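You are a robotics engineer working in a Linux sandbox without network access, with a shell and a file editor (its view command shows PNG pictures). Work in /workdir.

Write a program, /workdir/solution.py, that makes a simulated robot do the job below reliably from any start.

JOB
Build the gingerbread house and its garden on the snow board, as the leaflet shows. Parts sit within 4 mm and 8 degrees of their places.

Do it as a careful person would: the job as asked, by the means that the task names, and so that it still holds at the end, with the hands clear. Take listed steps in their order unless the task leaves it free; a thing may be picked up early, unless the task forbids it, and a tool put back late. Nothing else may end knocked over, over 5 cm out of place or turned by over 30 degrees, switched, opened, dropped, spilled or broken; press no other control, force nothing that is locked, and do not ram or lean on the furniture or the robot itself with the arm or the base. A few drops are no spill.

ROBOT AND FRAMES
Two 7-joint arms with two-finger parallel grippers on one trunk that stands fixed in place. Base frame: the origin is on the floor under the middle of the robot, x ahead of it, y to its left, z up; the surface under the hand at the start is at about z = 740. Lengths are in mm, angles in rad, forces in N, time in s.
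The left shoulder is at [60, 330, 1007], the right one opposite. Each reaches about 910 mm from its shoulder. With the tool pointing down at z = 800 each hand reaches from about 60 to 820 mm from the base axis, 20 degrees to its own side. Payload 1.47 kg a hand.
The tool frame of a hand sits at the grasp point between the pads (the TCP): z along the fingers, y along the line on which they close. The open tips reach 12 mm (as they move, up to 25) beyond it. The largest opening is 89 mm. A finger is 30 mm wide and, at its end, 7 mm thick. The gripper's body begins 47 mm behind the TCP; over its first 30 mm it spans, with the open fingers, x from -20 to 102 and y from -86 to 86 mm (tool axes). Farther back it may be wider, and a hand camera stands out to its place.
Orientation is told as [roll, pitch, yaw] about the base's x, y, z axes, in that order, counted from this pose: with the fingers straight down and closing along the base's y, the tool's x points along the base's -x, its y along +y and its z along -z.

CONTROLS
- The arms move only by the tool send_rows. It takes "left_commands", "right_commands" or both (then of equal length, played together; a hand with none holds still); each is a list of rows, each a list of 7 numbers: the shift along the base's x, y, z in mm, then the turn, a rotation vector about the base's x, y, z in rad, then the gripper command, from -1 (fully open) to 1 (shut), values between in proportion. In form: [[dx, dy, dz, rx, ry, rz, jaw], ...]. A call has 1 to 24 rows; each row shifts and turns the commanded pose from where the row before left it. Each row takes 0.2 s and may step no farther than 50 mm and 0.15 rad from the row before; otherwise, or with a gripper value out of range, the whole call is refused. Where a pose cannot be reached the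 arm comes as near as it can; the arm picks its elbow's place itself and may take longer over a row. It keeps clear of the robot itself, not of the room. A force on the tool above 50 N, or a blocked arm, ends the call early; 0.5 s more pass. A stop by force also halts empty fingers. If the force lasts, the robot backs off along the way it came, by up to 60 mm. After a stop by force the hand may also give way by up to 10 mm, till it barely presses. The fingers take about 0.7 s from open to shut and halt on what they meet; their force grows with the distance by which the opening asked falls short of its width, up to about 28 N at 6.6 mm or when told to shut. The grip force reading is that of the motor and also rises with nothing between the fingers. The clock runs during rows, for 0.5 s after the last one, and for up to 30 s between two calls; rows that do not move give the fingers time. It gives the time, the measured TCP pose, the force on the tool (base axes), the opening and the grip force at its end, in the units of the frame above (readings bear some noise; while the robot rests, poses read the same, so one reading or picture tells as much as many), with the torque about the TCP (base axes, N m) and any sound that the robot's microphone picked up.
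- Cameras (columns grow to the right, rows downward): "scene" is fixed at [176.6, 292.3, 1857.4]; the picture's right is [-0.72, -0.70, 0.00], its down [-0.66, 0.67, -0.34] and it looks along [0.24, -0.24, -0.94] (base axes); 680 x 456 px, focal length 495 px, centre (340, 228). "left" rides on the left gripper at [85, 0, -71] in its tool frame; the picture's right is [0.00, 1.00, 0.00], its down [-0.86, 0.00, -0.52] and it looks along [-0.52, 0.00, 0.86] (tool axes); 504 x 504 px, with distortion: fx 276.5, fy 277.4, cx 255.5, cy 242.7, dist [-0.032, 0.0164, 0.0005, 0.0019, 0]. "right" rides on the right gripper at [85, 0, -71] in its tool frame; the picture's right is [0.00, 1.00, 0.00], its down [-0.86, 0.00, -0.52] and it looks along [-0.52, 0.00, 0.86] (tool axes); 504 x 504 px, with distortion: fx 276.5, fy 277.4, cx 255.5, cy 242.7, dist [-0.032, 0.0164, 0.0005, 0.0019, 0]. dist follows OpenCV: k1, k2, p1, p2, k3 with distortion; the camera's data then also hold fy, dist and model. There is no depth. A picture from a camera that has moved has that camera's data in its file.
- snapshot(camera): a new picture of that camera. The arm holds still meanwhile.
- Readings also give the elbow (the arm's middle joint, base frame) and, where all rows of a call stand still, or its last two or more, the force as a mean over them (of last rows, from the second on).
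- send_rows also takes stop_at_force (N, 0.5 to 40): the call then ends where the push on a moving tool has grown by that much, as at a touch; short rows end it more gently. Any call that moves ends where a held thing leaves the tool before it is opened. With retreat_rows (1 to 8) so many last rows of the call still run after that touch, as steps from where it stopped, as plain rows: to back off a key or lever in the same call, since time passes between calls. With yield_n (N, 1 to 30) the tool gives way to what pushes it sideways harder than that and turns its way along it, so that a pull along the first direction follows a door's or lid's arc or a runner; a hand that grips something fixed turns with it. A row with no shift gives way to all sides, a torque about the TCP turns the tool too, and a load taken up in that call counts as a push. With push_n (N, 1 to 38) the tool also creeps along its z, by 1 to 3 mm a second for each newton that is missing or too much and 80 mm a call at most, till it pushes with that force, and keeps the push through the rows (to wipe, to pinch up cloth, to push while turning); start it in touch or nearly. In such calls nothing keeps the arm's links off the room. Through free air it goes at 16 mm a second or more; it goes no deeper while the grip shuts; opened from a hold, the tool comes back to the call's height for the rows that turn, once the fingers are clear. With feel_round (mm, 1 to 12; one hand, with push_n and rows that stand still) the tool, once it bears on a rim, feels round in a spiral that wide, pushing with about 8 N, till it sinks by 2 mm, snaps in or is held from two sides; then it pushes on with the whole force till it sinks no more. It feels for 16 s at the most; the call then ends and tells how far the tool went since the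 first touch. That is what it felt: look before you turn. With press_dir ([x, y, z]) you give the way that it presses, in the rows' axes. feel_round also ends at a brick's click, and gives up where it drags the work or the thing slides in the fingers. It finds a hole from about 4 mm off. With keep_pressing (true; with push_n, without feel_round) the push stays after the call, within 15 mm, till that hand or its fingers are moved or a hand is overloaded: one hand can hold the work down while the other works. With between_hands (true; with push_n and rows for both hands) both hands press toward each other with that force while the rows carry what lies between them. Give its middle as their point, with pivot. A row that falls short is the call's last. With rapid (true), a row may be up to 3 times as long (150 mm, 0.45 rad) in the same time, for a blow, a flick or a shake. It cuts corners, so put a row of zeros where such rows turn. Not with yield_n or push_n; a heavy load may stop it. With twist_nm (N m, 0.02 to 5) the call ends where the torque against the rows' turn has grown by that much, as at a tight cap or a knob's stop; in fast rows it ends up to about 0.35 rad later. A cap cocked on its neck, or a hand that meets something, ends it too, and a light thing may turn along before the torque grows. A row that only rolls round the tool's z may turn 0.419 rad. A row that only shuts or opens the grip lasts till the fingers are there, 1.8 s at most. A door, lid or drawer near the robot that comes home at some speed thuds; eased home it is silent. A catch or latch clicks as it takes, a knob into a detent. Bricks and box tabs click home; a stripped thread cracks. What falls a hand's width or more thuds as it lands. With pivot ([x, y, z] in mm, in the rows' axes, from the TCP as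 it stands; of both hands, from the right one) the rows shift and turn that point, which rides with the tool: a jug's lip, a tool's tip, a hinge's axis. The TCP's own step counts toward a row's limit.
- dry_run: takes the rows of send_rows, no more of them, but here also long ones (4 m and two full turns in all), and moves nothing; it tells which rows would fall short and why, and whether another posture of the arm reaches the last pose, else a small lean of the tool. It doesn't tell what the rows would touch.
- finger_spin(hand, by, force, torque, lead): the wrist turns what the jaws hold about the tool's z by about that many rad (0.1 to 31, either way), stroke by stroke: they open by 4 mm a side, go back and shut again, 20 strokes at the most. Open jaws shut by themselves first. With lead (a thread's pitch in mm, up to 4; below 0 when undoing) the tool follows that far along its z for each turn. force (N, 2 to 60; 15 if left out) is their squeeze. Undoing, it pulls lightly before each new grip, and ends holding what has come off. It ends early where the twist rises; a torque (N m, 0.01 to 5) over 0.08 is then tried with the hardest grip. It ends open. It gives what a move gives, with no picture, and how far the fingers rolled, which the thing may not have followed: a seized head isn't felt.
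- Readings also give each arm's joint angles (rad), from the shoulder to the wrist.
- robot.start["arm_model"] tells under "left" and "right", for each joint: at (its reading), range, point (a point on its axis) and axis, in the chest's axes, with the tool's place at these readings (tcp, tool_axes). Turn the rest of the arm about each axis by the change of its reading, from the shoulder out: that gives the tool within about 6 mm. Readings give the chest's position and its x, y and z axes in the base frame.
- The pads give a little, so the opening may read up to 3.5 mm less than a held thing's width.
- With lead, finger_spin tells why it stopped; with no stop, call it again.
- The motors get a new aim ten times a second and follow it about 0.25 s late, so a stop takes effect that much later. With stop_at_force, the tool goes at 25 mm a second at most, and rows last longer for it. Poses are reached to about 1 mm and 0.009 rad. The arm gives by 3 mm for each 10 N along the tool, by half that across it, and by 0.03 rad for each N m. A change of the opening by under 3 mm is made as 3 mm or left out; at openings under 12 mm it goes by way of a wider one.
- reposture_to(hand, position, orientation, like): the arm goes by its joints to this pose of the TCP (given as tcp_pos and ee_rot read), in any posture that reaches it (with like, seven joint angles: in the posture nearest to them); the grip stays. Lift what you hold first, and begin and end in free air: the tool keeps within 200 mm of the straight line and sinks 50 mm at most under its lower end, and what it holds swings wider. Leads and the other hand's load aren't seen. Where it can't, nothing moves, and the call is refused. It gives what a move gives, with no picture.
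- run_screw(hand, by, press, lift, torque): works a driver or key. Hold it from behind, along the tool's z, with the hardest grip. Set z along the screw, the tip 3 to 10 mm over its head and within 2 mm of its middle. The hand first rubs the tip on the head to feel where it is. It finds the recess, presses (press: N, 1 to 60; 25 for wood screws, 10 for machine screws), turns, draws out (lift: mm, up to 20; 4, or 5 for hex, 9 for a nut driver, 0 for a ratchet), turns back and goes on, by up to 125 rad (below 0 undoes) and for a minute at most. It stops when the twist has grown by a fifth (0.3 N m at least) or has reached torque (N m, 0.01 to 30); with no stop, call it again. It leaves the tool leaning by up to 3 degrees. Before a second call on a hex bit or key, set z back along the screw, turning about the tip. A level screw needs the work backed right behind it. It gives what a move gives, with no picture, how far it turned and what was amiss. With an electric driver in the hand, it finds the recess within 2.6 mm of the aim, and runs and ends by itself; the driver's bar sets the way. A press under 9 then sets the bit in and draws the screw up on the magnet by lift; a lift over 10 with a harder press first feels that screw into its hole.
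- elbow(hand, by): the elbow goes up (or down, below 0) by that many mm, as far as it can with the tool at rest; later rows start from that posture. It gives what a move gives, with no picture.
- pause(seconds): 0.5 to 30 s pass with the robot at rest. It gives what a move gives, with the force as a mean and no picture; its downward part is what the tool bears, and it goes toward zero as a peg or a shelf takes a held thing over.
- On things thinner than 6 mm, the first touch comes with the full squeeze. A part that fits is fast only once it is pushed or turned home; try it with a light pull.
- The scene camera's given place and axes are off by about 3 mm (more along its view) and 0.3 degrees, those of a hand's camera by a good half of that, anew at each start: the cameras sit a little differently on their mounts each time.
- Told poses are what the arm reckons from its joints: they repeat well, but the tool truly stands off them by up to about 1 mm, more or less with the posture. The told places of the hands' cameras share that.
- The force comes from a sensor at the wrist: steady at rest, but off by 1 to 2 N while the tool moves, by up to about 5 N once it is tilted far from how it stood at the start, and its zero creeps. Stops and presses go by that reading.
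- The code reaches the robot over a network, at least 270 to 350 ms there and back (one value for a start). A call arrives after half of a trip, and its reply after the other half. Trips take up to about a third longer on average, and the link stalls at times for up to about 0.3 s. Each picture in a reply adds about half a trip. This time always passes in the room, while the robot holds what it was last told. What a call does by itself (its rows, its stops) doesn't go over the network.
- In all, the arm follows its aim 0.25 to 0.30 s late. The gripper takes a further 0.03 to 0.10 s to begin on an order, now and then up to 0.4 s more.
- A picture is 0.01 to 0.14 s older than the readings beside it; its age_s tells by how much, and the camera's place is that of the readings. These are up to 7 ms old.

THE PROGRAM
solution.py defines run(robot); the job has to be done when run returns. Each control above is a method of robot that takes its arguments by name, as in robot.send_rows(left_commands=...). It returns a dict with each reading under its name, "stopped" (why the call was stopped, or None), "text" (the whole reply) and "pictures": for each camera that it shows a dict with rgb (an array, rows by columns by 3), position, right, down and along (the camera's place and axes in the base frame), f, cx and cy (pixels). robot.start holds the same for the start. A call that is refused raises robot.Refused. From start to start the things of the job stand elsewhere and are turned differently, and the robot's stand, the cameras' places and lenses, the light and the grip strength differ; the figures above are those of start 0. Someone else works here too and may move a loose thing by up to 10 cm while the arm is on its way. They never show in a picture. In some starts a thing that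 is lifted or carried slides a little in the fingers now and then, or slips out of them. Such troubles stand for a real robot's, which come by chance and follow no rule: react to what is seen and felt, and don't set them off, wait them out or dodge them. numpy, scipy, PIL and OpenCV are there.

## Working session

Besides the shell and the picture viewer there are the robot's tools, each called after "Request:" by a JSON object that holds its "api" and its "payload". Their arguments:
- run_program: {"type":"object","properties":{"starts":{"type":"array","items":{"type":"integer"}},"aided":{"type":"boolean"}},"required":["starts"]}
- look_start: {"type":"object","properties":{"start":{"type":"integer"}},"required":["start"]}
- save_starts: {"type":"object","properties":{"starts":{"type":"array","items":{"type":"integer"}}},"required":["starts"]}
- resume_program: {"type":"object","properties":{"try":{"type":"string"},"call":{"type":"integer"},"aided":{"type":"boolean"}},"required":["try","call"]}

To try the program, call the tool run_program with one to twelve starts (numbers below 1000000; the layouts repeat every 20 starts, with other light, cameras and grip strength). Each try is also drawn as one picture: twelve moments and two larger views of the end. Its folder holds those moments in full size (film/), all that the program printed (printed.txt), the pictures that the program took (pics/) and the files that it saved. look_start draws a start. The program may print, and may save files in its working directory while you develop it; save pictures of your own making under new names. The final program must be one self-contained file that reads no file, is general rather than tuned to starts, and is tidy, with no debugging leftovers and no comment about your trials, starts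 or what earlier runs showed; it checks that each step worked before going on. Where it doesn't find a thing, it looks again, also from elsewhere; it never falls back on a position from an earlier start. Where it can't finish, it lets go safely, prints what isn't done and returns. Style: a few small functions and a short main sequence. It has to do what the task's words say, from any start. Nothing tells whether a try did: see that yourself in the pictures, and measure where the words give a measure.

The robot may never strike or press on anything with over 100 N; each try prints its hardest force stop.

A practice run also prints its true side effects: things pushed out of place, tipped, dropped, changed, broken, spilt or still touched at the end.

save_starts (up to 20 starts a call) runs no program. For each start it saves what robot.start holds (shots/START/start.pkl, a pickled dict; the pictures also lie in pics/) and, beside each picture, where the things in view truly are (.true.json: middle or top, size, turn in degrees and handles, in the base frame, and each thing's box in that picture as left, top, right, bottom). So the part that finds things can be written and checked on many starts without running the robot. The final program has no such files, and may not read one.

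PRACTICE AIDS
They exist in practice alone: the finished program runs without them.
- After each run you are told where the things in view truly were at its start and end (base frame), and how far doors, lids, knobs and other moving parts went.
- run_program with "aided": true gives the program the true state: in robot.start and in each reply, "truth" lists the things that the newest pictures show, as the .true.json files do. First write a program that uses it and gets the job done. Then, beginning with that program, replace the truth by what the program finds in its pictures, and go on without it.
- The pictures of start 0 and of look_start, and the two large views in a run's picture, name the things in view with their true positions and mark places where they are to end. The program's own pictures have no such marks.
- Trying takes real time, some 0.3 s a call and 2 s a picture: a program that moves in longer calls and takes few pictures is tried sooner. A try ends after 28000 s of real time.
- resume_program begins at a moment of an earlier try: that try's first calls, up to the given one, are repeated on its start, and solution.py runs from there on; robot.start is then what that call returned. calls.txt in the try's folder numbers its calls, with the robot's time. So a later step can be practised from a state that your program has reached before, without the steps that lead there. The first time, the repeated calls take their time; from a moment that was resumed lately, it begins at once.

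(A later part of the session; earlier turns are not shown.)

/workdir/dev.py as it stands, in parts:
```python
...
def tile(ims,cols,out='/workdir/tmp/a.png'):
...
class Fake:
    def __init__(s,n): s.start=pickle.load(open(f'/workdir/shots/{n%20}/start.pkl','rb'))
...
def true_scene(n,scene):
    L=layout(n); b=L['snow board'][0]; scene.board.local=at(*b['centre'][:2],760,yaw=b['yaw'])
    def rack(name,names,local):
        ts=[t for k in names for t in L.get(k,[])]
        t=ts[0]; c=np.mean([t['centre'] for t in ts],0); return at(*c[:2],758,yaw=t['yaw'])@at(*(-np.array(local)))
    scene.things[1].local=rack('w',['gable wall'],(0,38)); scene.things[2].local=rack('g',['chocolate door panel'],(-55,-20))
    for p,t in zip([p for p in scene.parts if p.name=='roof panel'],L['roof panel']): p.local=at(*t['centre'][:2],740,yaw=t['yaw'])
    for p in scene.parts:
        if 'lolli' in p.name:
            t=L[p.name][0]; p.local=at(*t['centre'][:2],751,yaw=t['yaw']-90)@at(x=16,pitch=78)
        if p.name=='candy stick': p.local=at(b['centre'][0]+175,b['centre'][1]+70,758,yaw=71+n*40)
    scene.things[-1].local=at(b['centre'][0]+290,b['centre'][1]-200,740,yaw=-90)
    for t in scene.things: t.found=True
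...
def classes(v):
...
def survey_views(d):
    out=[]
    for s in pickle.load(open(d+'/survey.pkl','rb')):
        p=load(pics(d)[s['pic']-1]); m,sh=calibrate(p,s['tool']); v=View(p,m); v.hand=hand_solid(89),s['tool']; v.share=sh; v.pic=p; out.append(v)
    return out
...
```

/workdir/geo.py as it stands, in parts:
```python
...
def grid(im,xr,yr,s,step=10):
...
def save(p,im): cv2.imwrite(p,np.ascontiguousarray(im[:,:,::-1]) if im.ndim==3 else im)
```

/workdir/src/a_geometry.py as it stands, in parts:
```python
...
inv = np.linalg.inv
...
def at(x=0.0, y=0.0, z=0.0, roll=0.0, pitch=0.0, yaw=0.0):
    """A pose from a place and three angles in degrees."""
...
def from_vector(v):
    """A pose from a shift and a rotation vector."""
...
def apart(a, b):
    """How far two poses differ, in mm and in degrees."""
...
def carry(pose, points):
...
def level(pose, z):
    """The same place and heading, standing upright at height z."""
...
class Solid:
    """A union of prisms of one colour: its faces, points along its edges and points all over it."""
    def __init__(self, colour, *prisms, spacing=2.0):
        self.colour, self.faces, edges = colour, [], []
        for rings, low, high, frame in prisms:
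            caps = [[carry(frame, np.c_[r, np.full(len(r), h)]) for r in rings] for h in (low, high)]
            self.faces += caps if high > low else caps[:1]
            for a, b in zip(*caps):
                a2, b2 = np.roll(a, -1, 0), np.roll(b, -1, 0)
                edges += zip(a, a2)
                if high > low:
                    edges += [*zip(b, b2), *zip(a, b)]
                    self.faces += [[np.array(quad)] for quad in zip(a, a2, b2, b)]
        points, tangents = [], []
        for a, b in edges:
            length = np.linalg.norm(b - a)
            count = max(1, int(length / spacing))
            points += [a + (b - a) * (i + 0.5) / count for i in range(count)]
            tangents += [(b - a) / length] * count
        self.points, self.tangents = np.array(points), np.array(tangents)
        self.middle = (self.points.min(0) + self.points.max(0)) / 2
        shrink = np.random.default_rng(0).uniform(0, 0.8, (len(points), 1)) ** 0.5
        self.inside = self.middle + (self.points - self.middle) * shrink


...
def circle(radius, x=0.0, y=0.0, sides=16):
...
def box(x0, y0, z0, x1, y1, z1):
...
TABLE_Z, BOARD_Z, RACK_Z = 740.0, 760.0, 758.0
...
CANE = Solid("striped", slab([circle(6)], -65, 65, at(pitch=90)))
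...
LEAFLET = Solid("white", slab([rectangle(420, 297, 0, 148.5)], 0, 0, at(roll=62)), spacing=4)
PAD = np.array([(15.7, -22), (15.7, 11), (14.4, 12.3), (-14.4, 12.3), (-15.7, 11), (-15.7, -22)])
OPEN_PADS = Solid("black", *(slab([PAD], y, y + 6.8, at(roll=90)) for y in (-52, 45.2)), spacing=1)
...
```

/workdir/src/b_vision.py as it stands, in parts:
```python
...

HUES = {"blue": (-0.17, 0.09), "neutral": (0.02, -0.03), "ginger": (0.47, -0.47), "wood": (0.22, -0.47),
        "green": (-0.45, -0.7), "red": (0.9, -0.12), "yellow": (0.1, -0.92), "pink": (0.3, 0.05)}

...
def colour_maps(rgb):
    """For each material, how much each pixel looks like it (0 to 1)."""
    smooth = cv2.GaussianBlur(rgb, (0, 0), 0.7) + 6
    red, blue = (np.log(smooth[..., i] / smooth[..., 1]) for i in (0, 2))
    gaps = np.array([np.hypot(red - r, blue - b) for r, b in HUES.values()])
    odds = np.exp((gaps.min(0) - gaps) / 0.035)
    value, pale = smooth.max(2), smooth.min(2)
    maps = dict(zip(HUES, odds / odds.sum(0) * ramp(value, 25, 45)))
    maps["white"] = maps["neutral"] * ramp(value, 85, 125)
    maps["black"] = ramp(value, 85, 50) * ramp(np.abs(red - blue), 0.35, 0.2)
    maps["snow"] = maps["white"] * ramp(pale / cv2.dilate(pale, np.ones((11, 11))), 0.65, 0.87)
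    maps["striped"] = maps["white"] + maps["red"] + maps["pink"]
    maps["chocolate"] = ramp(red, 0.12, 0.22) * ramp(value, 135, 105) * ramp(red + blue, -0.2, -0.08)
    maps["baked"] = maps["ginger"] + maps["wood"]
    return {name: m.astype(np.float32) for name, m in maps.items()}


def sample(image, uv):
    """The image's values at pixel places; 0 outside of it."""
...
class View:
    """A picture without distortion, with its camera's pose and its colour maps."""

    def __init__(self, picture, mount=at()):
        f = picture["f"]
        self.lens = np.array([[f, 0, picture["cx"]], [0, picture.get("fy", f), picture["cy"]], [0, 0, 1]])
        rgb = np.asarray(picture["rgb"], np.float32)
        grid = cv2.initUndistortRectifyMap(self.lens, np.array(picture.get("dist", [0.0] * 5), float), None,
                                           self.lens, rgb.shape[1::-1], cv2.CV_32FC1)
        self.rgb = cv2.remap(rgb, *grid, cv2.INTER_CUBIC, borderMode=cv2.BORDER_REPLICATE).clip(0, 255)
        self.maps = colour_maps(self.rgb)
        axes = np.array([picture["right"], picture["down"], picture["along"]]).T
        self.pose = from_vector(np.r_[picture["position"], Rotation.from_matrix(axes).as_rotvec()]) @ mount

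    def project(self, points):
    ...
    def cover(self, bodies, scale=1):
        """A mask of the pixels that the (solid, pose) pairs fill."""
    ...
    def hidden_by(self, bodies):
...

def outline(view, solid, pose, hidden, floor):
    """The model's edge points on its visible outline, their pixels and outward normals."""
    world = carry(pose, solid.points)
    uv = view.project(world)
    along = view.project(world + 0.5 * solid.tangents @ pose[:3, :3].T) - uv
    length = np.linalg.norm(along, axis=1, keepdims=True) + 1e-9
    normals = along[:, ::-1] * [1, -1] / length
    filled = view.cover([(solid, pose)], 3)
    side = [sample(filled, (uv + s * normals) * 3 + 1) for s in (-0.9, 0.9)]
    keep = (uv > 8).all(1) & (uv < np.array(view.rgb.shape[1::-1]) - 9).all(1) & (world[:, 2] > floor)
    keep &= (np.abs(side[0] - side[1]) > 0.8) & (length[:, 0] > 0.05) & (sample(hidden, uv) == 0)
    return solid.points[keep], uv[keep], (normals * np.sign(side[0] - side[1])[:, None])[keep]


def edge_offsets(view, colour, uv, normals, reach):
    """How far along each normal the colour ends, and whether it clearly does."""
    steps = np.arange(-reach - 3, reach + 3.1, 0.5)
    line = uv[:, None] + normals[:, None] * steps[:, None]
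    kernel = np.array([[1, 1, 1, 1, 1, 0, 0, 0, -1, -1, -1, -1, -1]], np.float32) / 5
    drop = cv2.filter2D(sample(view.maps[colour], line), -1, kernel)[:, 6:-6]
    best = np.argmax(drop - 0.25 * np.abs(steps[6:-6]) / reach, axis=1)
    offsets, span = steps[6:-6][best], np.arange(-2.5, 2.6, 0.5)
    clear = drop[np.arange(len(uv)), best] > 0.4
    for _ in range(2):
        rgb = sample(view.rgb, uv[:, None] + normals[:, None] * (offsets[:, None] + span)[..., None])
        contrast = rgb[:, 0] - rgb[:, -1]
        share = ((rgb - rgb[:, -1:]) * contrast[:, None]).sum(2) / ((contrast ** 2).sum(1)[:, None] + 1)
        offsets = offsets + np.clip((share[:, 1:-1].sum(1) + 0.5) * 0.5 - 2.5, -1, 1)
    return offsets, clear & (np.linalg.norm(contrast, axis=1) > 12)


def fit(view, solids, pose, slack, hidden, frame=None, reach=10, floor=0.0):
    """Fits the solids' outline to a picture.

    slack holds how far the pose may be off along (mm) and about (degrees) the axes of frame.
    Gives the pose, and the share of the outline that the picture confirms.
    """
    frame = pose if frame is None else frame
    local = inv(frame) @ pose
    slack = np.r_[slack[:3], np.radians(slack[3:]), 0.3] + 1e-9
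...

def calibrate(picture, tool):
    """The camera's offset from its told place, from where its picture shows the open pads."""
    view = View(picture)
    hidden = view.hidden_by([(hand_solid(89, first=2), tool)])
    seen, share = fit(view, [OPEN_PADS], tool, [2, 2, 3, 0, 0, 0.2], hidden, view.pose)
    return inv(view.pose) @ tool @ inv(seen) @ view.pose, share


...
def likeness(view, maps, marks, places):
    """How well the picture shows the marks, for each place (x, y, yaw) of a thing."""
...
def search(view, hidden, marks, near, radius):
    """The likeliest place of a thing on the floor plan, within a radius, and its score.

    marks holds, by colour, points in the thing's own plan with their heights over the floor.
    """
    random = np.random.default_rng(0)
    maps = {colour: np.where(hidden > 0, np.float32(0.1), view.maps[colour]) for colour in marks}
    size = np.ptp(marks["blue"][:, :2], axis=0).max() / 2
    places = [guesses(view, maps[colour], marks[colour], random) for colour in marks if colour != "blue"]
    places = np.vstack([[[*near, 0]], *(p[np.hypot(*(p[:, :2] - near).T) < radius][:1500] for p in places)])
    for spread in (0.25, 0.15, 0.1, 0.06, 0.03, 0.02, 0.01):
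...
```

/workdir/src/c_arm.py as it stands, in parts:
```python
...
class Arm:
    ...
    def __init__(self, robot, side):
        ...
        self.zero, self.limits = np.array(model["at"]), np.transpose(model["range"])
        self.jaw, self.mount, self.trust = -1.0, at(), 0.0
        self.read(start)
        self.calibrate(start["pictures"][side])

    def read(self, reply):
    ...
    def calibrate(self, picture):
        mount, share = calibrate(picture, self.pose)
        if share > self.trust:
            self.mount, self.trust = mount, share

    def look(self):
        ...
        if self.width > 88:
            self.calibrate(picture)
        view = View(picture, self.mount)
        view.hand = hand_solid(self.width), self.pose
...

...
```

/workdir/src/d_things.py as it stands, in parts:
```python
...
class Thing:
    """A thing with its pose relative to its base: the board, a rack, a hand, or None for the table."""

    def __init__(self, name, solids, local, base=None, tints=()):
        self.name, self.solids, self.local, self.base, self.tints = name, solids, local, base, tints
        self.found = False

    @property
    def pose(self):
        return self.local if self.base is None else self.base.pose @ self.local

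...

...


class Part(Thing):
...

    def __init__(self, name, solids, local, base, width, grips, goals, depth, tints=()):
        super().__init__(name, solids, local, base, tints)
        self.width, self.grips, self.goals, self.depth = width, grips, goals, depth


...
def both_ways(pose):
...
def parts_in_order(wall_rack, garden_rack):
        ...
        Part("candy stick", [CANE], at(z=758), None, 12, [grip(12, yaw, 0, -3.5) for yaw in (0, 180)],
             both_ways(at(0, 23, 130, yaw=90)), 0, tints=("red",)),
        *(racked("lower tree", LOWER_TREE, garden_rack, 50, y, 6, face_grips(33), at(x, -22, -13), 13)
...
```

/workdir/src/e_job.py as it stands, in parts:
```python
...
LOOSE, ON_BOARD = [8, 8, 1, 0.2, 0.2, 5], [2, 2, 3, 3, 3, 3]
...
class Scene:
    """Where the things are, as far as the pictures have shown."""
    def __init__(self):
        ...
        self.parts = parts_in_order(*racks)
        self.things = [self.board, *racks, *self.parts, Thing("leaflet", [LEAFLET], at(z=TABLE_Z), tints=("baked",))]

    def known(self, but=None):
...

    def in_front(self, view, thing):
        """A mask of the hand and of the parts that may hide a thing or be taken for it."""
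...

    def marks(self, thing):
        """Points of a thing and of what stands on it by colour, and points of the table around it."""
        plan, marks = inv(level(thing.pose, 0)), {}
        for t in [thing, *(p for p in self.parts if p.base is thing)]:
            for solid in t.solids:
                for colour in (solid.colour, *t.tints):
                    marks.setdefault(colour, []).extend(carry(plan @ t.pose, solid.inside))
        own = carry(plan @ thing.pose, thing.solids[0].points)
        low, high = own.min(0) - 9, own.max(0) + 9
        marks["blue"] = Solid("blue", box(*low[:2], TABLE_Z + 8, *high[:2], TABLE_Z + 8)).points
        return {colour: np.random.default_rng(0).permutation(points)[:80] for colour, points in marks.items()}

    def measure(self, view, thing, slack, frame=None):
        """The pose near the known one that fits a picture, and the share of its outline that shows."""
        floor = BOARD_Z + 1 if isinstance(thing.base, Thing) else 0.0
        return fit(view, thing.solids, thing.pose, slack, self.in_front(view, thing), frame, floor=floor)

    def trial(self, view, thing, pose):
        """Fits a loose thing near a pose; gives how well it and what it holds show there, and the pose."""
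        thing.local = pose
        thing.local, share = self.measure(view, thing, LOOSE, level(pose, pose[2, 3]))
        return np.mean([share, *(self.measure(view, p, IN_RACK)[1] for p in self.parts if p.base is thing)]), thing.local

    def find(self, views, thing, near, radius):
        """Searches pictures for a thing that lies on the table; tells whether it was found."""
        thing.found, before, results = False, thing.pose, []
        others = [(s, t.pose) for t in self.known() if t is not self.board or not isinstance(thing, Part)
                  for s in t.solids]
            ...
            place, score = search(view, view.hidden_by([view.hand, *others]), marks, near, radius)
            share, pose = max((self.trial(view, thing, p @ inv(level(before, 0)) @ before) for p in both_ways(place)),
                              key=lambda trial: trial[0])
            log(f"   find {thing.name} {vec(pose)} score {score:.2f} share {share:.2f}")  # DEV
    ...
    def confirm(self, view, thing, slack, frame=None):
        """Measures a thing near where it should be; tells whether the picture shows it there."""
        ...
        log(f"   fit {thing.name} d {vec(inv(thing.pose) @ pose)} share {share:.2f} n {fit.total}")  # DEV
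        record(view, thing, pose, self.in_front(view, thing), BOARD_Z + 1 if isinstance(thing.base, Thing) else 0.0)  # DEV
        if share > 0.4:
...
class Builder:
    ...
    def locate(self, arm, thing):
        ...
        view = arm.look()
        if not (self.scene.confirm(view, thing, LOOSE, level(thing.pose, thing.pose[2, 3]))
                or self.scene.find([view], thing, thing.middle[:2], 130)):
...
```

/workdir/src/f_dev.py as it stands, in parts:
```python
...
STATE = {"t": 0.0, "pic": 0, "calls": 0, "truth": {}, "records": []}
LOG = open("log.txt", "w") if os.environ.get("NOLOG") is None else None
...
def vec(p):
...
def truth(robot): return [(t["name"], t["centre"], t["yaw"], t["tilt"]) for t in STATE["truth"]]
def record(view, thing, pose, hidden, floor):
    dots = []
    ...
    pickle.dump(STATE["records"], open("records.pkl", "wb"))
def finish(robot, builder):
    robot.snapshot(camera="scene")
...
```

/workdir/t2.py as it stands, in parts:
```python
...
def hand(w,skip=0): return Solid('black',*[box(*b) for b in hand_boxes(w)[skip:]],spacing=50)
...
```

```bash
cd /workdir && python3 - <<'E'
import re
p='src/b_vision.py'; s=open(p).read()
s=s.replace('''HUES = {"blue": (-0.17, 0.09), "neutral": (0.02, -0.03), "ginger": (0.47, -0.47), "wood": (0.22, -0.47),
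        "green": (-0.45, -0.7), "red": (0.9, -0.12), "yellow": (0.1, -0.92), "pink": (0.3, 0.05)}''',
'''HUES = {"blue": (-0.14, 0.09), "neutral": (0.02, -0.01), "ginger": (0.44, -0.42), "wood": (0.19, -0.44),
        "green": (-0.45, -0.65), "red": (0.87, -0.09), "yellow": (0.07, -0.88), "pink": (0.28, 0.07)}''')
s=s.replace('''    maps["baked"] = maps["ginger"] + maps["wood"]
''','''    maps["baked"] = maps["ginger"] + maps["wood"]
    maps["rosy"] = maps["red"] + maps["pink"]
    maps["printed"] = maps["baked"] + maps["rosy"]
''')
s=s.replace('''    def __init__(self, picture, mount=at()):
        f = picture["f"]''','''    def __init__(self, picture, gains=1.0, mount=at()):
        f = picture["f"]''')
s=s.replace('''        rgb = np.asarray(picture["rgb"], np.float32)
''','''        rgb = (picture["rgb"] * gains).astype(np.float32)
''')
s=s.replace('''def calibrate(picture, tool):
    """The camera's offset from its told place, from where its picture shows the open pads."""
    view = View(picture)
''','''def white_balance(rgb):
    """The gains that make the palest pixels grey."""
    pale = rgb.min(2)
    white = rgb[pale >= np.percentile(pale, 92)].mean(0)
    return white.mean() / white


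def camera_offset(view, tool):
    """The camera's offset from its told place, from where its picture shows the open pads."""
''')
open(p,'w').write(s)
p='src/c_arm.py'; s=open(p).read()
s=s.replace('''        self.jaw, self.mount, self.trust = -1.0, at(), 0.0
        self.read(start)
        self.calibrate(start["pictures"][side])
''','''        self.jaw, self.gains, self.mount, self.trust = -1.0, 1.0, at(), 0.0
        self.read(start)
''')
s=s.replace('''        mount, share = calibrate(picture, self.pose)
''','''        self.gains = white_balance(picture["rgb"])
        mount, share = camera_offset(View(picture, self.gains), self.pose)
''')
s=s.replace('view = View(picture, self.mount)','view = View(picture, self.gains, self.mount)')
open(p,'w').write(s)
p='dev.py'; s=open(p).read()
s=s.replace("m,sh=calibrate(p,s['tool']); v=View(p,m)","g=white_balance(p['rgb']); m,sh=camera_offset(View(p,g),s['tool']); v=View(p,g,m)")
open(p,'w').write(s)
E
cat > t8.py <<'E'
from dev import *
ims=[]
for n in range(100,110):
    vs=survey_views(f'runs/012_start{n}')
    print(n,np.array([v.share for v in vs]))
    ims+=[cv2.resize(np.ascontiguousarray(classes(v)),(380,380),interpolation=cv2.INTER_AREA) for v in vs[::-1]]
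tile(ims,4)
E
python3 t8.py
```

```text
100 [0.84 0.86]
101 [0.92 0.9 ]
102 [0.79 0.9 ]
103 [0.85 0.83]
104 [0.93 0.8 ]
105 [0.94 0.81]
106 [0.89 0.51]
107 [0.9  0.92]
108 [0.89 0.87]
109 [0.93 0.84]
```

View /workdir/tmp/a.png

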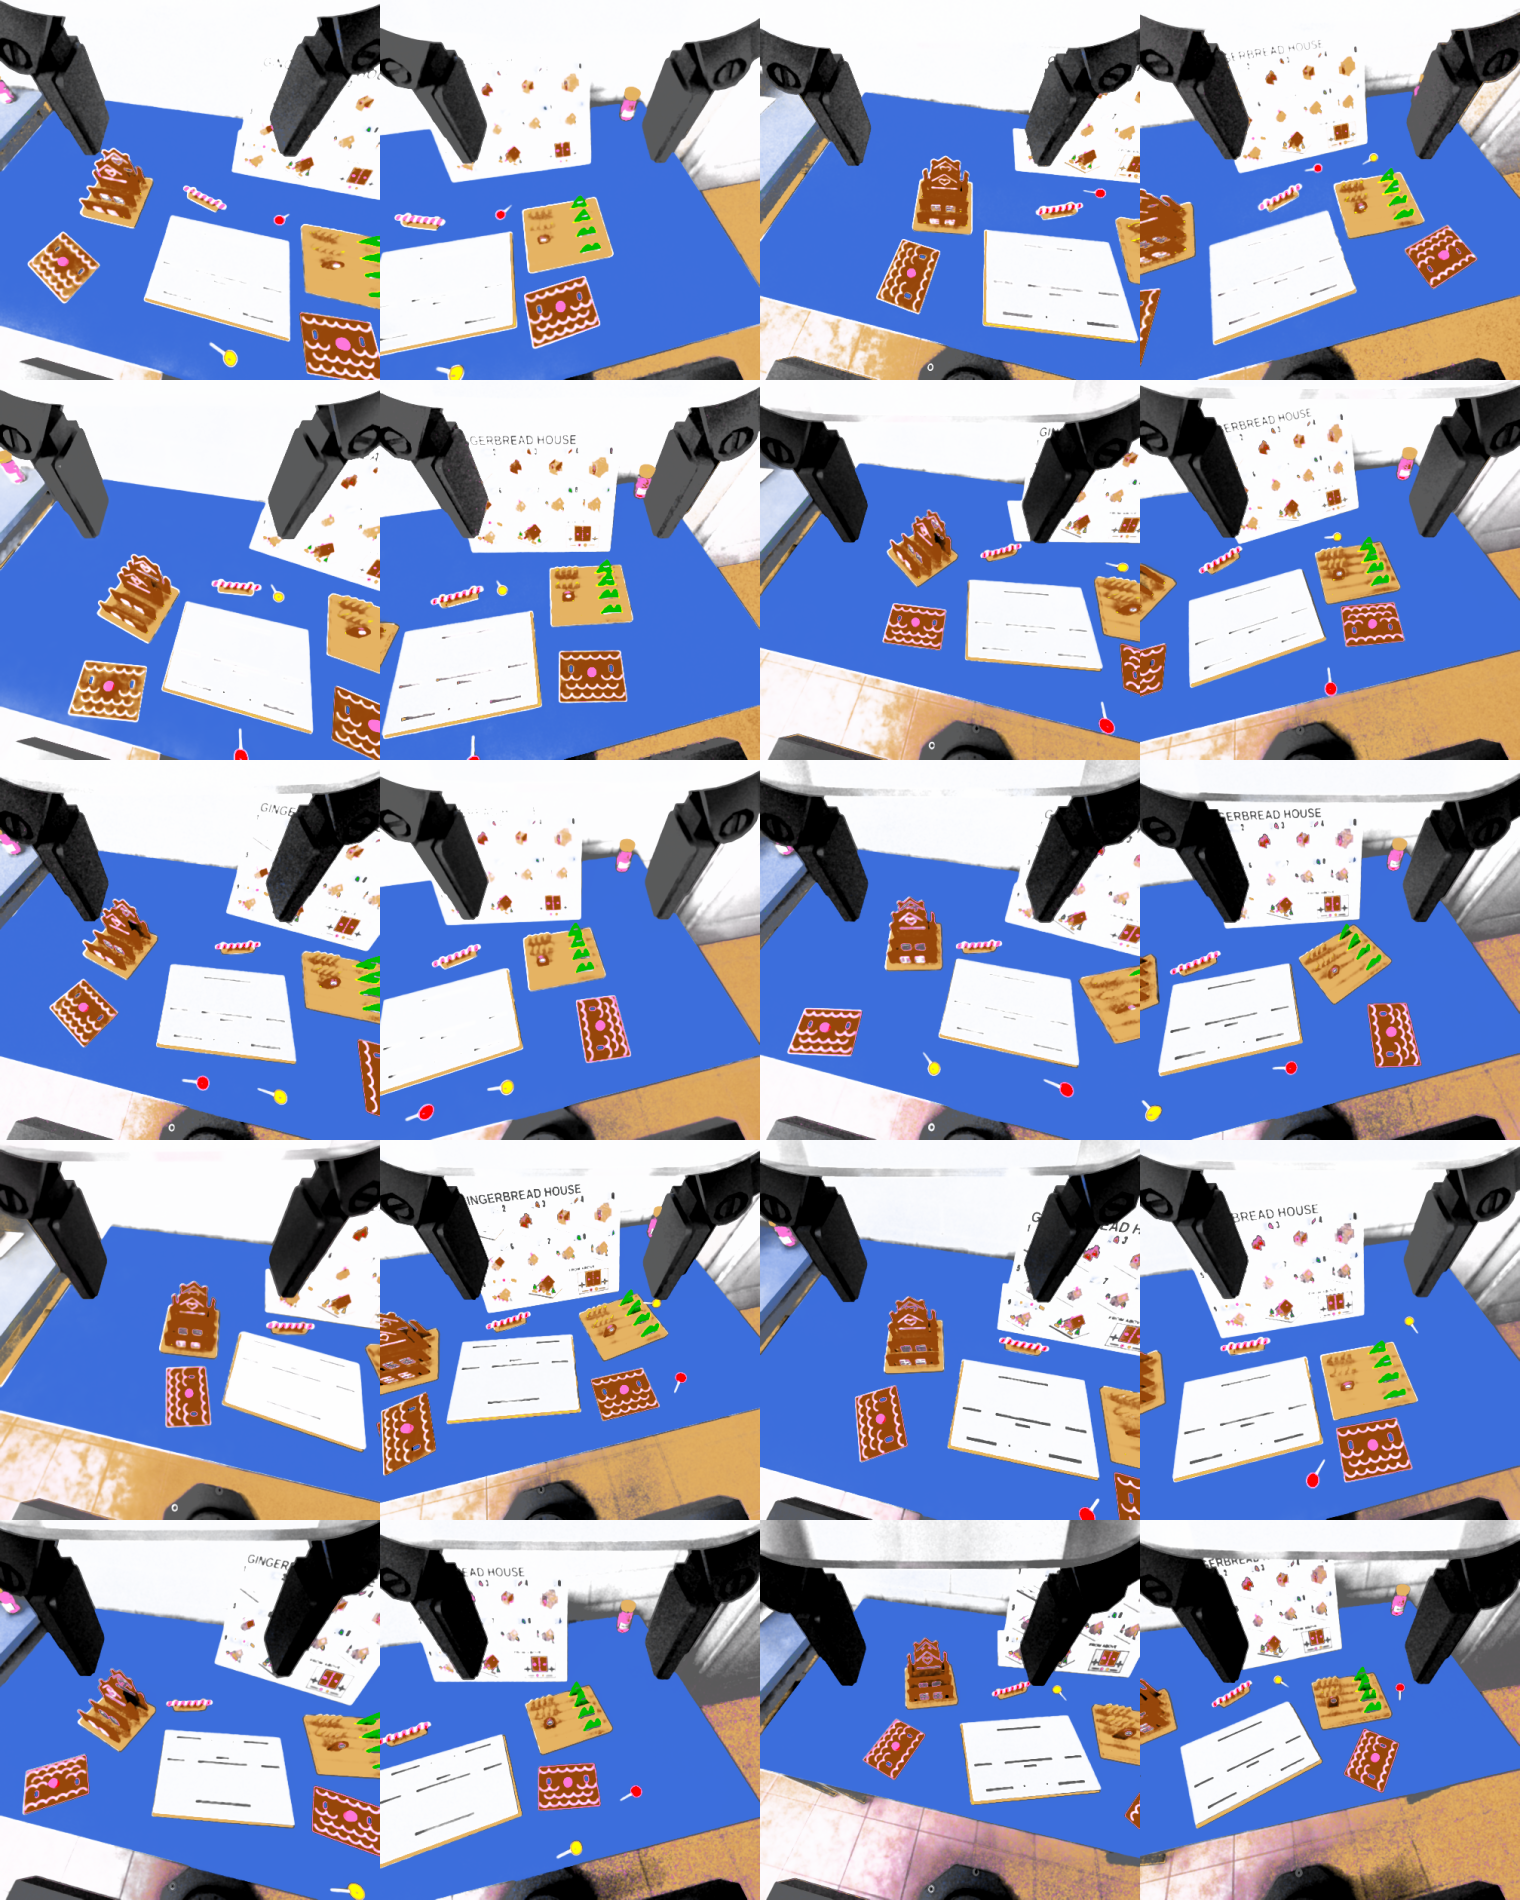

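```bash
cd /workdir && python3 - <<'E'
p='src/b_vision.py'; s=open(p).read()
a=s.index('def outline('); b=s.index('def edge_offsets(')
s=s[:a]+'''def outline(view, solid, pose, hidden, floor=0.0):
    """A solid's colour, its edge points on the visible outline, and their outward normals in the picture."""
    points = carry(pose, solid.points)
    uv = view.project(points)
    along = view.project(points + 0.5 * solid.tangents @ pose[:3, :3].T) - uv
    length = np.linalg.norm(along, axis=1, keepdims=True) + 1e-9
    normals = along[:, ::-1] * [1, -1] / length
    filled = view.cover([(solid, pose)], 3)
    inward = np.subtract(*(sample(filled, (uv + s * normals) * 3 + 1) for s in (-0.9, 0.9)))
    keep = (uv > 8).all(1) & (uv < np.array(view.rgb.shape[1::-1]) - 9).all(1) & (points[:, 2] > floor)
    keep &= (np.abs(inward) > 0.8) & (length[:, 0] > 0.05) & (sample(hidden, uv) == 0)
    return solid.colour, points[keep], (normals * np.sign(inward)[:, None])[keep]


'''+s[b:]
a=s.index('def fit('); b=s.index('def white_balance(')
s=s[:a]+'''def fit(view, outlines, frame, slack, reach=10):
    """The rigid motion that brings outlines onto a picture's edges, and the share of them that it confirms.

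    slack holds how far they may be off along (mm) and about (degrees) the axes of frame.
    """
    outlines = [o for o in outlines if len(o[1])]
    slack = np.r_[slack[:3], np.radians(slack[3:]), 0.3] + 1e-9
    state = np.zeros(7)  # the shift, the turn, and how much blur widens the outline

    def motion(change=0.0):
        return frame @ from_vector(state[:6] + change) @ inv(frame)

    for span in (reach, reach, max(3, reach // 2), 3, 2):
        rows, offsets = [np.zeros((0, 7))], [[]]
        for colour, points, normals in outlines:
            uv = view.project(carry(motion(), points))
            found, clear = edge_offsets(view, colour, uv, normals, span)
            slopes = [((view.project(carry(motion(d), points)) - uv) * normals).sum(1) / 1e-4 for d in np.eye(6) * 1e-4]
            rows.append(np.c_[np.transpose(slopes), np.ones(len(uv))][clear])
            offsets.append(found[clear] - state[6])
        rows, offsets, step = np.vstack(rows) * slack, np.concatenate(offsets), np.zeros(7)
        for width in np.geomspace(span, max(0.35, span / 8), 8):
            weights = 0.15 / width ** 2 / (1 + ((offsets - rows @ step) / width) ** 2) ** 2
            step = np.linalg.solve(rows.T * weights @ rows + np.eye(7), rows.T * weights @ offsets - state / slack)
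        state += step * slack
    fit.state, fit.total, fit.outlines = state, sum(len(o[1]) for o in outlines), [(c, carry(motion(), p), n) for c, p, n in outlines]  # DEV
    return motion(), (np.abs(offsets - rows @ step) < 1).sum() / max(sum(len(o[1]) for o in outlines), 30)


'''+s[b:]
s=s.replace('''    seen, share = fit(view, [OPEN_PADS], tool, [2, 2, 3, 0, 0, 0.2], hidden, view.pose)
    return inv(view.pose) @ tool @ inv(seen) @ view.pose, share
''','''    motion, share = fit(view, [outline(view, OPEN_PADS, tool, hidden)], view.pose, [2, 2, 3, 0, 0, 0.2], reach=14)
    return inv(motion @ view.pose) @ view.pose, share
''')
a=s.index('    places = np.vstack([[[*near, 0]]')
s=s[:a]+'''    places = np.vstack([[[*near, 0]] * 80, *(p[np.hypot(*(p[:, :2] - near).T) < radius][:2000] for p in places)])
    places = places[np.argsort(-likeness(view, maps, marks, places))[:80]]
    for spread in np.geomspace(0.3, 0.01, 12):
        trials = places[:, None] + random.normal(0, spread, (80, 9, 3)) * [size, size, 1] * (np.arange(9) > 0)[:, None]
        scores = likeness(view, maps, marks, trials.reshape(-1, 3)).reshape(80, 9)
        places = trials[np.arange(80), scores.argmax(1)]
    x, y, yaw = places[scores.max(1).argmax()]
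    return at(x, y, yaw=np.degrees(yaw)), scores.max()
'''
open(p,'w').write(s)

p='src/a_geometry.py'; s=open(p).read()
s=s.replace('''        shrink = np.random.default_rng(0).uniform(0, 0.8, (len(points), 1)) ** 0.5
''','''        shrink = np.random.default_rng(0).uniform(0, 0.9, (len(points), 1)) ** 0.3
''')
open(p,'w').write(s)

p='src/e_job.py'; s=open(p).read()
a=s.index('    def in_front('); b=s.index('    def marks(')
s=s[:a]+'''    def outlines(self, view, thing):
        """A thing's outlines, without what the hand and other parts hide or may be taken for."""
        def distance(t):
            return np.linalg.norm(t.middle - view.pose[:3, 3])

        parts = [t for t in self.known(but=thing) if isinstance(t, Part) and (
            t.base is thing or distance(t) < distance(thing) or t.solids[0].colour == thing.solids[0].colour)]
        hidden = view.hidden_by([view.hand, *((s, t.pose) for t in parts for s in t.solids)])
        floor = BOARD_Z + 1 if isinstance(thing.base, Thing) else 0.0
        return [outline(view, solid, thing.pose, hidden, floor) for solid in thing.solids]

'''+s[b:]
a=s.index('    def measure('); b=s.index('    def find(')
s=s[:a]+'''    def measure(self, view, thing, slack, frame=None):
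        """Fits a thing near its known pose; gives the new pose, and the share of its outline that shows."""
        group = [thing, *(p for p in self.parts if p.base is thing is not self.board)]
        frame = level(thing.pose, thing.pose[2, 3]) if frame is None else frame
        motion, share = fit(view, [o for t in group for o in self.outlines(view, t)], frame, slack)
        return motion @ thing.pose, share

    def trial(self, view, thing, pose):
        """Fits a loose thing from a rough pose; gives the share of its outline that shows, and the pose."""
        for _ in range(2):
            thing.local = pose
            pose, share = self.measure(view, thing, LOOSE)
        return share, pose

'''+s[b:]
s=s.replace('''        record(view, thing, pose, self.in_front(view, thing), BOARD_Z + 1 if isinstance(thing.base, Thing) else 0.0)  # DEV''','''        record(view, thing, pose)  # DEV''')
s=s.replace('tints=("baked",))]','tints=("printed",))]')
s=s.replace('low, high = own.min(0) - 9, own.max(0) + 9','low, high = own.min(0) - 14, own.max(0) + 14')
s=s.replace("self.scene.confirm(view, thing, LOOSE, level(thing.pose, thing.pose[2, 3]))","self.scene.confirm(view, thing, LOOSE)")
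open(p,'w').write(s)
p='src/d_things.py'; s=open(p).read()
s=s.replace('tints=("red",)','tints=("rosy",)')
open(p,'w').write(s)
p='src/f_dev.py'; s=open(p).read()
a=s.index('def record('); b=s.index('def finish(')
s=s[:a]+'''def dots(view):
    out = [np.zeros((0, 3), np.float32)]
    for colour, p, n in fit.outlines:
        uv = view.project(p); o, c = edge_offsets(view, colour, uv, n, 2)
        out.append(np.c_[uv, c & (np.abs(o) < 1)].astype(np.float32))
    return np.vstack(out)
def record(view, thing, pose):
    STATE["records"].append(dict(pic=STATE["pic"], name=thing.name, prior=thing.pose, pose=pose, view=view.pose, tool=view.hand[1], dots=dots(view)))
    if LOG: pickle.dump(STATE["records"], open("records.pkl", "wb"))
'''+s[b:]
open(p,'w').write(s)
E
cat > t6.py <<'E'
from dev import *
import dev
quiet=len(sys.argv)<2
if quiet: dev.log=lambda *a:None
for n in (map(int,sys.argv[1:]) if not quiet else range(100,110)):
    vs=survey_views(f'runs/012_start{n}'); sc=Scene(); tr=Scene(); true_scene(n,tr); t=time.time(); out=[]
    for th,tt in zip(sc.things,tr.things):
        if th.base is None:
            ok=sc.find(vs,th,(520,0),650)
            cands=[q for q in tr.things if q.name==tt.name]
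            d=min((apart(th.pose,q.pose) for q in cands))
            out.append(f"{th.name[:4]} {'' if ok else 'MISS '}"+(f"{d[0]:.0f}/{d[1]:.0f}" if th.name not in('leaflet','candy stick') else str(vec(th.pose)[[0,1,5]].round())))
    print(n,' | '.join(out),f'{time.time()-t:.0f}s')
E
python3 t6.py
```

```text
100 snow 1/0 | wall 3/1 | gard 1/1 | roof 1/0 | roof 1/1 | cand [ 589.  169. -109.] | red  2/2 | yell 1/2 | leaf MISS [0. 0. 0.] 4s
101 snow 2/0 | wall 2/0 | gard 3/0 | roof 1/0 | roof 1/0 | cand [612. -91. -68.] | red  1/8 | yell 4/2 | leaf MISS [0. 0. 0.] 4s
102 snow 2/0 | wall 2/0 | gard 2/0 | roof 2/0 | roof 1/0 | cand [584.  79. -84.] | red  1/176 | yell 2/4 | leaf MISS [0. 0. 0.] 4s
103 snow 1/0 | wall 1/90 | gard 2/0 | roof 1/0 | roof 2/0 | cand [703.  74. -61.] | red  2/1 | yell 3/11 | leaf MISS [0. 0. 0.] 4s
104 snow 3/0 | wall 3/90 | gard 2/0 | roof 2/0 | roof 0/0 | cand [651.  83. -74.] | red  2/2 | yell 1/2 | leaf MISS [0. 0. 0.] 4s
105 snow 2/0 | wall 2/0 | gard 2/0 | roof 2/0 | roof 1/0 | cand [640. 135. -74.] | red  2/2 | yell 1/1 | leaf MISS [0. 0. 0.] 4s
106 snow 4/0 | wall 3/0 | gard 6/0 | roof 2/1 | roof 2/0 | cand [674. -61. -80.] | red  1/4 | yell MISS 820/95 | leaf MISS [0. 0. 0.] 4s
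107 snow 3/0 | wall 3/0 | gard 2/0 | roof 2/0 | roof 3/0 | cand [603.   7. -90.] | red  2/2 | yell 2/2 | leaf MISS [0. 0. 0.] 4s
108 snow 1/0 | wall 2/1 | gard 3/0 | roof 3/0 | roof 3/0 | cand [626. 218. -76.] | red  2/2 | yell 2/2 | leaf MISS [0. 0. 0.] 4s
109 snow 1/0 | wall 3/0 | gard 3/0 | roof 2/1 | roof 3/0 | cand [723.  43. 121.] | red  2/2 | yell 2/1 | leaf MISS [0. 0. 0.] 4s
```

```bash
cd /workdir && python3 - <<'E'
p='src/e_job.py'; s=open(p).read()
s=s.replace('''            share, pose = max((self.trial(view, thing, p @ inv(level(before, 0)) @ before) for p in both_ways(place)),
                              key=lambda trial: trial[0])''','''            turns = [place @ at(yaw=yaw) @ inv(level(before, 0)) @ before for yaw in (0, 90, 180, 270)]
            share, pose = max((self.trial(view, thing, pose) for pose in turns), key=lambda trial: trial[0])''')
open(p,'w').write(s)
E
python3 t6.py 100 101 102 103 104 105 106 107 108 109 | grep -E "leaflet|^1|wall" | cut -c17- | sed 's/  */ /g' | grep -v "^..*|.*|"; python3 t6.py | cut -c1-40
```

```text
 find wall rack [ 296.24 -155.64 758.13 -0.01 0.01 93.79] score 0.63 share 0.17
 find wall rack [546.03 403.37 757.68 -0. 0.01 -90.91] score 0.77 share 0.68
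 find leaflet [ 433.21 -633.08 740. 0. 0. -30.36] score 0.49 share 0.00
 find leaflet [843.19 64.86 740.02 0. -0. 152.23] score 0.42 share 0.08
 find wall rack [566.61 179.11 758.02 0. 0.02 -29.8 ] score 0.70 share 0.15
 find wall rack [558.84 214.66 757.09 0.02 0. -81.88] score 0.89 share 0.81
 find leaflet [ 828.77 -210.79 740.06 0.01 0.01 36.81] score 0.46 share 0.08
 find leaflet [882.75 -28.02 740.03 -0.01 -0.01 157.38] score 0.40 share 0.05
 find wall rack [ 306.79 -205.1 758.11 0.03 0.01 -8.96] score 0.68 share 0.18
 find wall rack [ 484.86 315.84 757.35 0.01 0.05 -104.93] score 0.81 share 0.66
 find leaflet [ 777.59 -200.17 739.95 -0.01 -0.01 -154.64] score 0.46 share 0.05
 find leaflet [836.41 8.79 740. 0. 0. 149.99] score 0.41 share 0.04
 find wall rack [ 398.56 -278.84 758.04 -0.02 -0.01 83.1 ] score 0.62 share 0.22
 find wall rack [ 643.59 301.75 757.61 -0.01 -0.04 -126.84] score 0.78 share 0.81
 find leaflet [ 895.42 -275.1 740.08 0.03 0. 27.82] score 0.45 share 0.06
 find leaflet [ 934.27 1.35 739.97 -0. -0. -115.09] score 0.38 share 0.03
 find wall rack [ 370.56 -283.11 758.11 0.03 -0.02 -3.98] score 0.63 share 0.18
 find wall rack [ 582.08 406.75 757.8 0.02 -0.06 -106.07] score 0.77 share 0.77
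 find leaflet [ 440.74 -634.53 740. 0. 0. -30.65] score 0.46 share 0.00
 find leaflet [ 870.24 -45.98 739.99 -0. -0. -113.51] score 0.39 share 0.05
 find wall rack [ 351.54 -283.72 757.96 -0. -0.05 -8.02] score 0.63 share 0.19
 find wall rack [601.74 311.88 757.61 0.01 -0.02 -75.94] score 0.85 share 0.79
 find leaflet [ 813.32 -171.2 739.93 -0. 0. -63.64] score 0.43 share 0.07
 find leaflet [864.06 35.1 740. 0.01 0. 156.02] score 0.39 share 0.08
 find wall rack [608.45 210.02 757.85 0. -0.02 -84.77] score 0.71 share 0.83
 find wall rack [607.3 210.34 757.38 -0.01 -0.14 -85.42] score 0.87 share 0.79
 find leaflet [ 797.63 -145.11 740.02 0.01 0. -0.33] score 0.43 share 0.10
 find leaflet [482.44 679.43 739.99 0. -0. 32.98] score 0.39 share 0.05
 find wall rack [ 317.16 -258.52 758.51 -0.1 0.01 87.82] score 0.69 share 0.20
 find wall rack [544.23 290.36 757.16 0.02 -0.09 -75.36] score 0.86 share 0.80
 find leaflet [719.04 -74.27 740.03 -0.01 -0.01 175.23] score 0.45 share 0.07
 find leaflet [798.76 29.11 740.04 0.02 -0. 147.85] score 0.39 share 0.09
 find wall rack [ 396.07 -176.04 758.02 0.03 0.01 81.58] score 0.64 share 0.17
 find wall rack [ 546.17 402.6 757.18 0.1 -0.08 -110.27] score 0.76 share 0.70
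 find leaflet [ 803.33 -126.24 740.06 0.01 0.01 -25.52] score 0.41 share 0.05
 find leaflet [ 876.96 -19.62 740.04 0. 0. -117.19] score 0.40 share 0.10
 find wall rack [ 424.01 -316.41 758.02 0.01 0.07 -127.35] score 0.57 share 0.24
 find wall rack [689.08 287.56 757.35 -0.01 0. -71.31] score 0.83 share 0.84
 find leaflet [ 933.55 -232.6 740.12 0.04 -0. 29.39] score 0.43 share 0.10
 find leaflet [210.76 240.51 739.98 0. -0. -1.55] score 0.35 share 0.02
100 snow 1/0 | wall 3/1 | gard 1/1 | roo
101 snow 2/0 | wall 2/0 | gard 3/0 | roo
102 snow 2/0 | wall 2/0 | gard 2/0 | roo
103 snow 1/0 | wall 2/0 | gard 2/0 | roo
104 snow 3/0 | wall 1/1 | gard 2/0 | roo
105 snow 2/0 | wall 2/0 | gard 2/0 | roo
106 snow 4/0 | wall 3/0 | gard 6/0 | roo
107 snow 3/0 | wall 3/0 | gard 2/0 | roo
108 snow 1/0 | wall 2/1 | gard 3/0 | roo
109 snow 1/0 | wall 3/0 | gard 3/0 | roo
```

```bash
cd /workdir && cat > t8.py <<'E'
from dev import *
import geo
vs=survey_views('runs/012_start102'); v=vs[0]
# bottom corners by hand
sc=Scene(); lf=sc.things[-1]; lf.found=True
best=None
for x in range(640,720,10):
  for y in range(-200,-60,20):
    sh,p=sc.trial(v,lf,at(x,y,740,yaw=-95))
    if best is None or sh>best[0]: best=sh,p
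print(best[0],vec(best[1])); P=best[1]@at(roll=62)
X,Y=np.meshgrid(np.arange(-240,240,.5),np.arange(330,-30,-.5)); uv=v.project(carry(P,np.stack([X,Y,0*X],-1)))
im=sample(v.rgb,uv).astype(np.uint8); im2=(sample(v.maps['printed'],uv)*255).astype(np.uint8)
im=geo.grid(im,(-240,240),(-30,330),2,50)
save('tmp/a.png',np.hstack([im,np.dstack([im2]*3)]))
E
python3 t8.py
```

```text
0.6036363636363636 [ 693.32 -155.01  740.72   -0.03   -0.04 -101.29]
```

View /workdir/tmp/a.png

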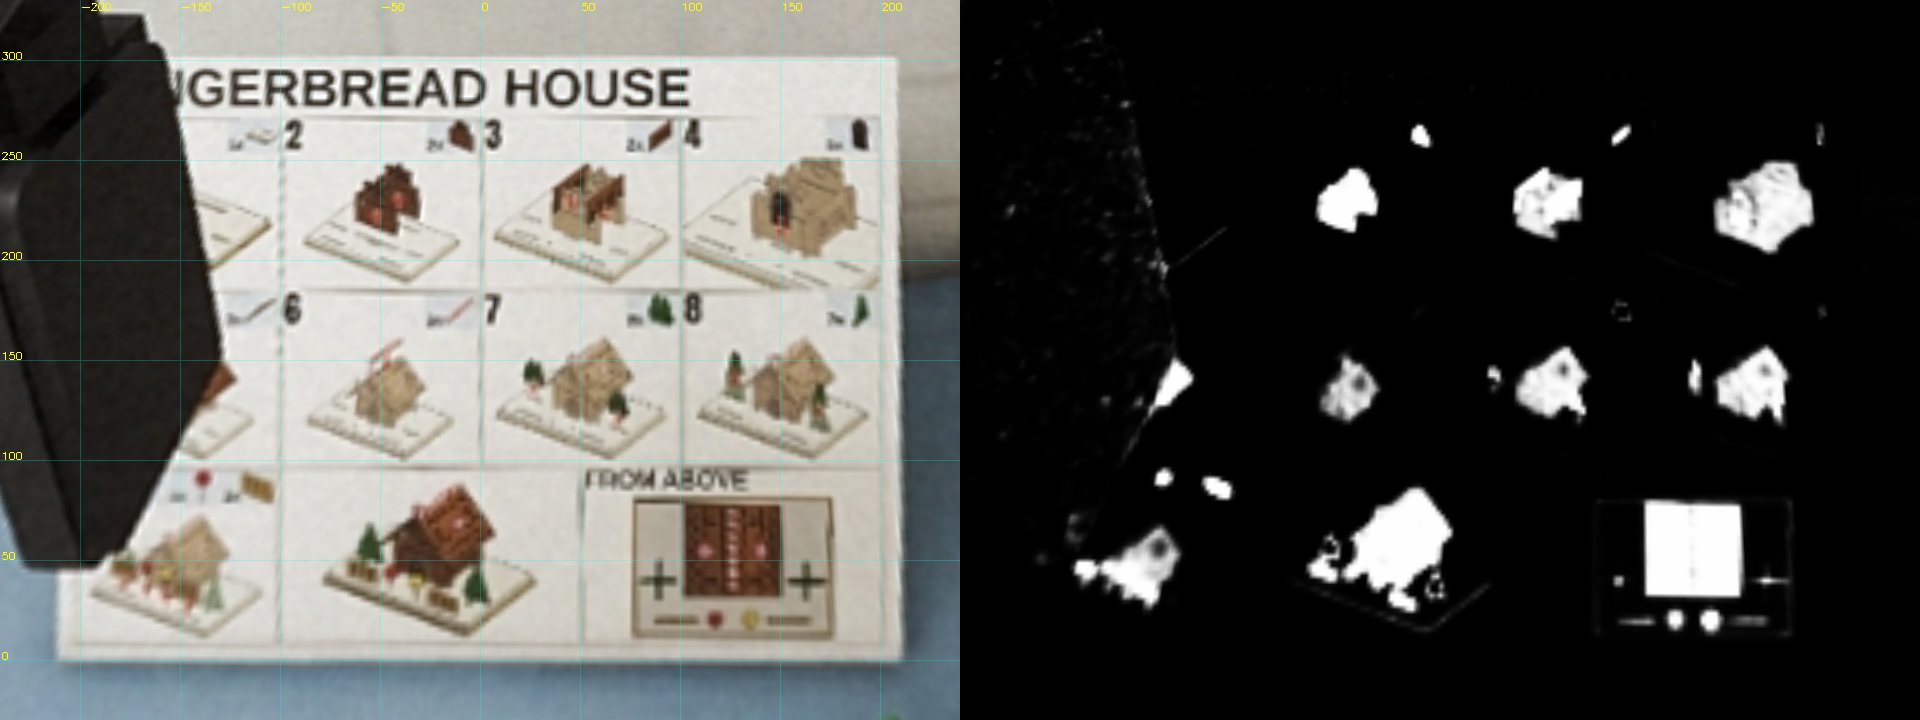

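```bash
cd /workdir && python3 - <<'E'
p='src/a_geometry.py'; s=open(p).read()
s=s.replace('''PAD = np.array''','''DRAWINGS = carry(at(roll=62), [(x + dx, y + dy, 0) for x, y in [(-145, 45), (-20, 55), (126, 55), (-145, 135), (-45, 135),
                                                                (55, 135), (155, 135), (53, 228), (160, 228)]
                               for dx, dy in circle(12, sides=6)])
PAD = np.array''')
open(p,'w').write(s)
p='src/d_things.py'; s=open(p).read()
s=s.replace('''    """A thing with its pose relative to its base: the board, a rack, a hand, or None for the table."""

    def __init__(self, name, solids, local, base=None, tints=()):
        self.name, self.solids, self.local, self.base, self.tints = name, solids, local, base, tints
''','''    """A thing with its pose relative to its base: the board, a rack, a hand, or None for the table.

    signs holds, by colour, further points of it that help to tell it from other things.
    """

    def __init__(self, name, solids, local, base=None, **signs):
        self.name, self.solids, self.local, self.base, self.signs = name, solids, local, base, signs
''')
s=s.replace('''depth, tints=()):
        super().__init__(name, solids, local, base, tints)''','''depth, **signs):
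        super().__init__(name, solids, local, base, **signs)''')
s=s.replace('tints=("rosy",)','rosy=CANE.inside')
open(p,'w').write(s)
p='src/e_job.py'; s=open(p).read()
s=s.replace('''        self.things = [self.board, *racks, *self.parts, Thing("leaflet", [LEAFLET], at(z=TABLE_Z), tints=("printed",))]''',
'''        leaflet = Thing("leaflet", [LEAFLET], at(z=TABLE_Z), printed=DRAWINGS,
                        blue=[(x, -12, 0) for x in range(-220, 221, 10)])
        self.things = [self.board, *racks, leaflet, *self.parts]''')
a=s.index('        plan, marks = inv(level(thing.pose, 0)), {}'); b=s.index('        return {colour: np.random')
s=s[:a]+'''        plan, marks = inv(level(thing.pose, 0)), {}
        for t in [thing, *(p for p in self.parts if p.base is thing)]:
            for colour, points in [*((s.colour, s.inside) for s in t.solids), *t.signs.items()]:
                marks.setdefault(colour, []).extend(carry(plan @ t.pose, points))
        own = carry(plan @ thing.pose, thing.solids[0].points)
        low, high = own.min(0) - 14, own.max(0) + 14
        marks.setdefault("blue", Solid("blue", box(*low[:2], TABLE_Z + 8, *high[:2], TABLE_Z + 8)).points)
'''+s[b:]
open(p,'w').write(s)
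p='dev.py'; s=open(p).read()
s=s.replace("scene.things[-1].local=","scene.things[3].local=")
open(p,'w').write(s)
E
python3 t6.py 100 101 102 103 104 105 106 107 108 109 | grep -E "leaflet" | cut -c17- | sed 's/  */ /g' ; python3 t6.py
```

```text
 find leaflet [ 702.59 -104.45 741.59 0.06 0.01 -91.77] score 0.75 share 0.66
 find leaflet [ 701.59 -104.73 740.02 0. 0. -91.7 ] score 0.66 share 0.65
 find leaflet [ 752.92 -184.93 740.05 -0.05 -0.05 -85.01] score 0.86 share 0.60
 find leaflet [ 749.71 -181.18 739.99 -0. -0. -85.02] score 0.52 share 0.74
 find leaflet [ 693.59 -155.24 740.24 -0.03 -0.06 -101.32] score 0.83 share 0.60
 find leaflet [ 694.55 -155.11 740.01 -0. -0.02 -101.35] score 0.53 share 1.00
 find leaflet [ 806.94 -176.17 740.04 -0.04 -0.04 -78.86] score 0.82 share 0.59
 find leaflet [304.42 233.29 740.03 0. -0. 89.99] score 0.48 share 0.51
 find leaflet [750.45 -81.06 741.3 0.02 0.09 -98.23] score 0.70 share 0.65
 find leaflet [754.9 -78.12 740.12 0. -0. -98.16] score 0.64 share 0.66
 find leaflet [ 731.32 -137.42 739.89 -0.05 -0.1 -96.78] score 0.69 share 0.68
 find leaflet [ 733.12 -140.01 740.02 0. 0.01 -96.83] score 0.56 share 0.73
 find leaflet [ 728.21 -207.98 740.23 -0.03 -0.05 -89.95] score 0.87 share 0.62
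 find leaflet [304.16 333.89 740.01 0. -0. 89.91] score 0.50 share 0.69
 find leaflet [ 646.3 -130.3 740.56 -0.06 0.02 -90.6 ] score 0.75 share 0.67
 find leaflet [ 648.87 -131.84 739.99 -0. -0.02 -90.77] score 0.58 share 0.70
 find leaflet [ 763.41 -37.56 740.81 0.01 0.13 -101.66] score 0.68 share 0.63
 find leaflet [ 767.25 -34.1 741.81 0.05 -0.11 -101.81] score 0.62 share 0.69
 find leaflet [ 845.2 -118.72 739.95 -0.05 -0.06 -84.89] score 0.65 share 0.97
 find leaflet [353.88 185.32 740.03 0. -0. 90.3 ] score 0.52 share 0.20
100 snow 1/0 | wall 3/1 | gard 1/1 | leaf [ 703. -104.  -92.] | roof 1/0 | roof 1/1 | cand [ 589.  169. -108.] | red  2/2 | yell 1/2 6s
101 snow 2/0 | wall 2/0 | gard 3/0 | leaf [ 753. -185.  -85.] | roof 1/0 | roof 1/0 | cand [612. -91. -68.] | red  1/8 | yell 4/2 7s
102 snow 2/0 | wall 2/0 | gard 2/0 | leaf [ 695. -155. -101.] | roof 2/0 | roof 1/0 | cand [585.  79. -84.] | red  1/177 | yell 2/4 7s
103 snow 1/0 | wall 2/0 | gard 2/0 | leaf [ 807. -176.  -79.] | roof 1/0 | roof 2/0 | cand [703.  74. -61.] | red  2/1 | yell 3/11 6s
104 snow 3/0 | wall 1/1 | gard 2/0 | leaf [750. -81. -98.] | roof 2/0 | roof 0/0 | cand [651.  83. -74.] | red  2/2 | yell 1/2 6s
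105 snow 2/0 | wall 2/0 | gard 2/0 | leaf [ 731. -137.  -97.] | roof 2/0 | roof 1/0 | cand [640. 135. -74.] | red  2/2 | yell 1/1 6s
106 snow 4/0 | wall 3/0 | gard 6/0 | leaf [ 728. -208.  -90.] | roof 2/1 | roof 2/0 | cand [674. -61. -80.] | red  1/2 | yell MISS 820/95 6s
107 snow 3/0 | wall 3/0 | gard 2/0 | leaf [ 646. -130.  -91.] | roof 2/0 | roof 3/0 | cand [603.   7. -90.] | red  2/2 | yell 2/2 6s
108 snow 1/0 | wall 2/1 | gard 3/0 | leaf [ 763.  -38. -102.] | roof 3/0 | roof 3/0 | cand [626. 218. -76.] | red  2/2 | yell 2/2 7s
109 snow 1/0 | wall 3/0 | gard 3/0 | leaf [ 845. -119.  -85.] | roof 2/1 | roof 3/0 | cand [723.  43. -59.] | red  2/8 | yell 2/1 7s
```

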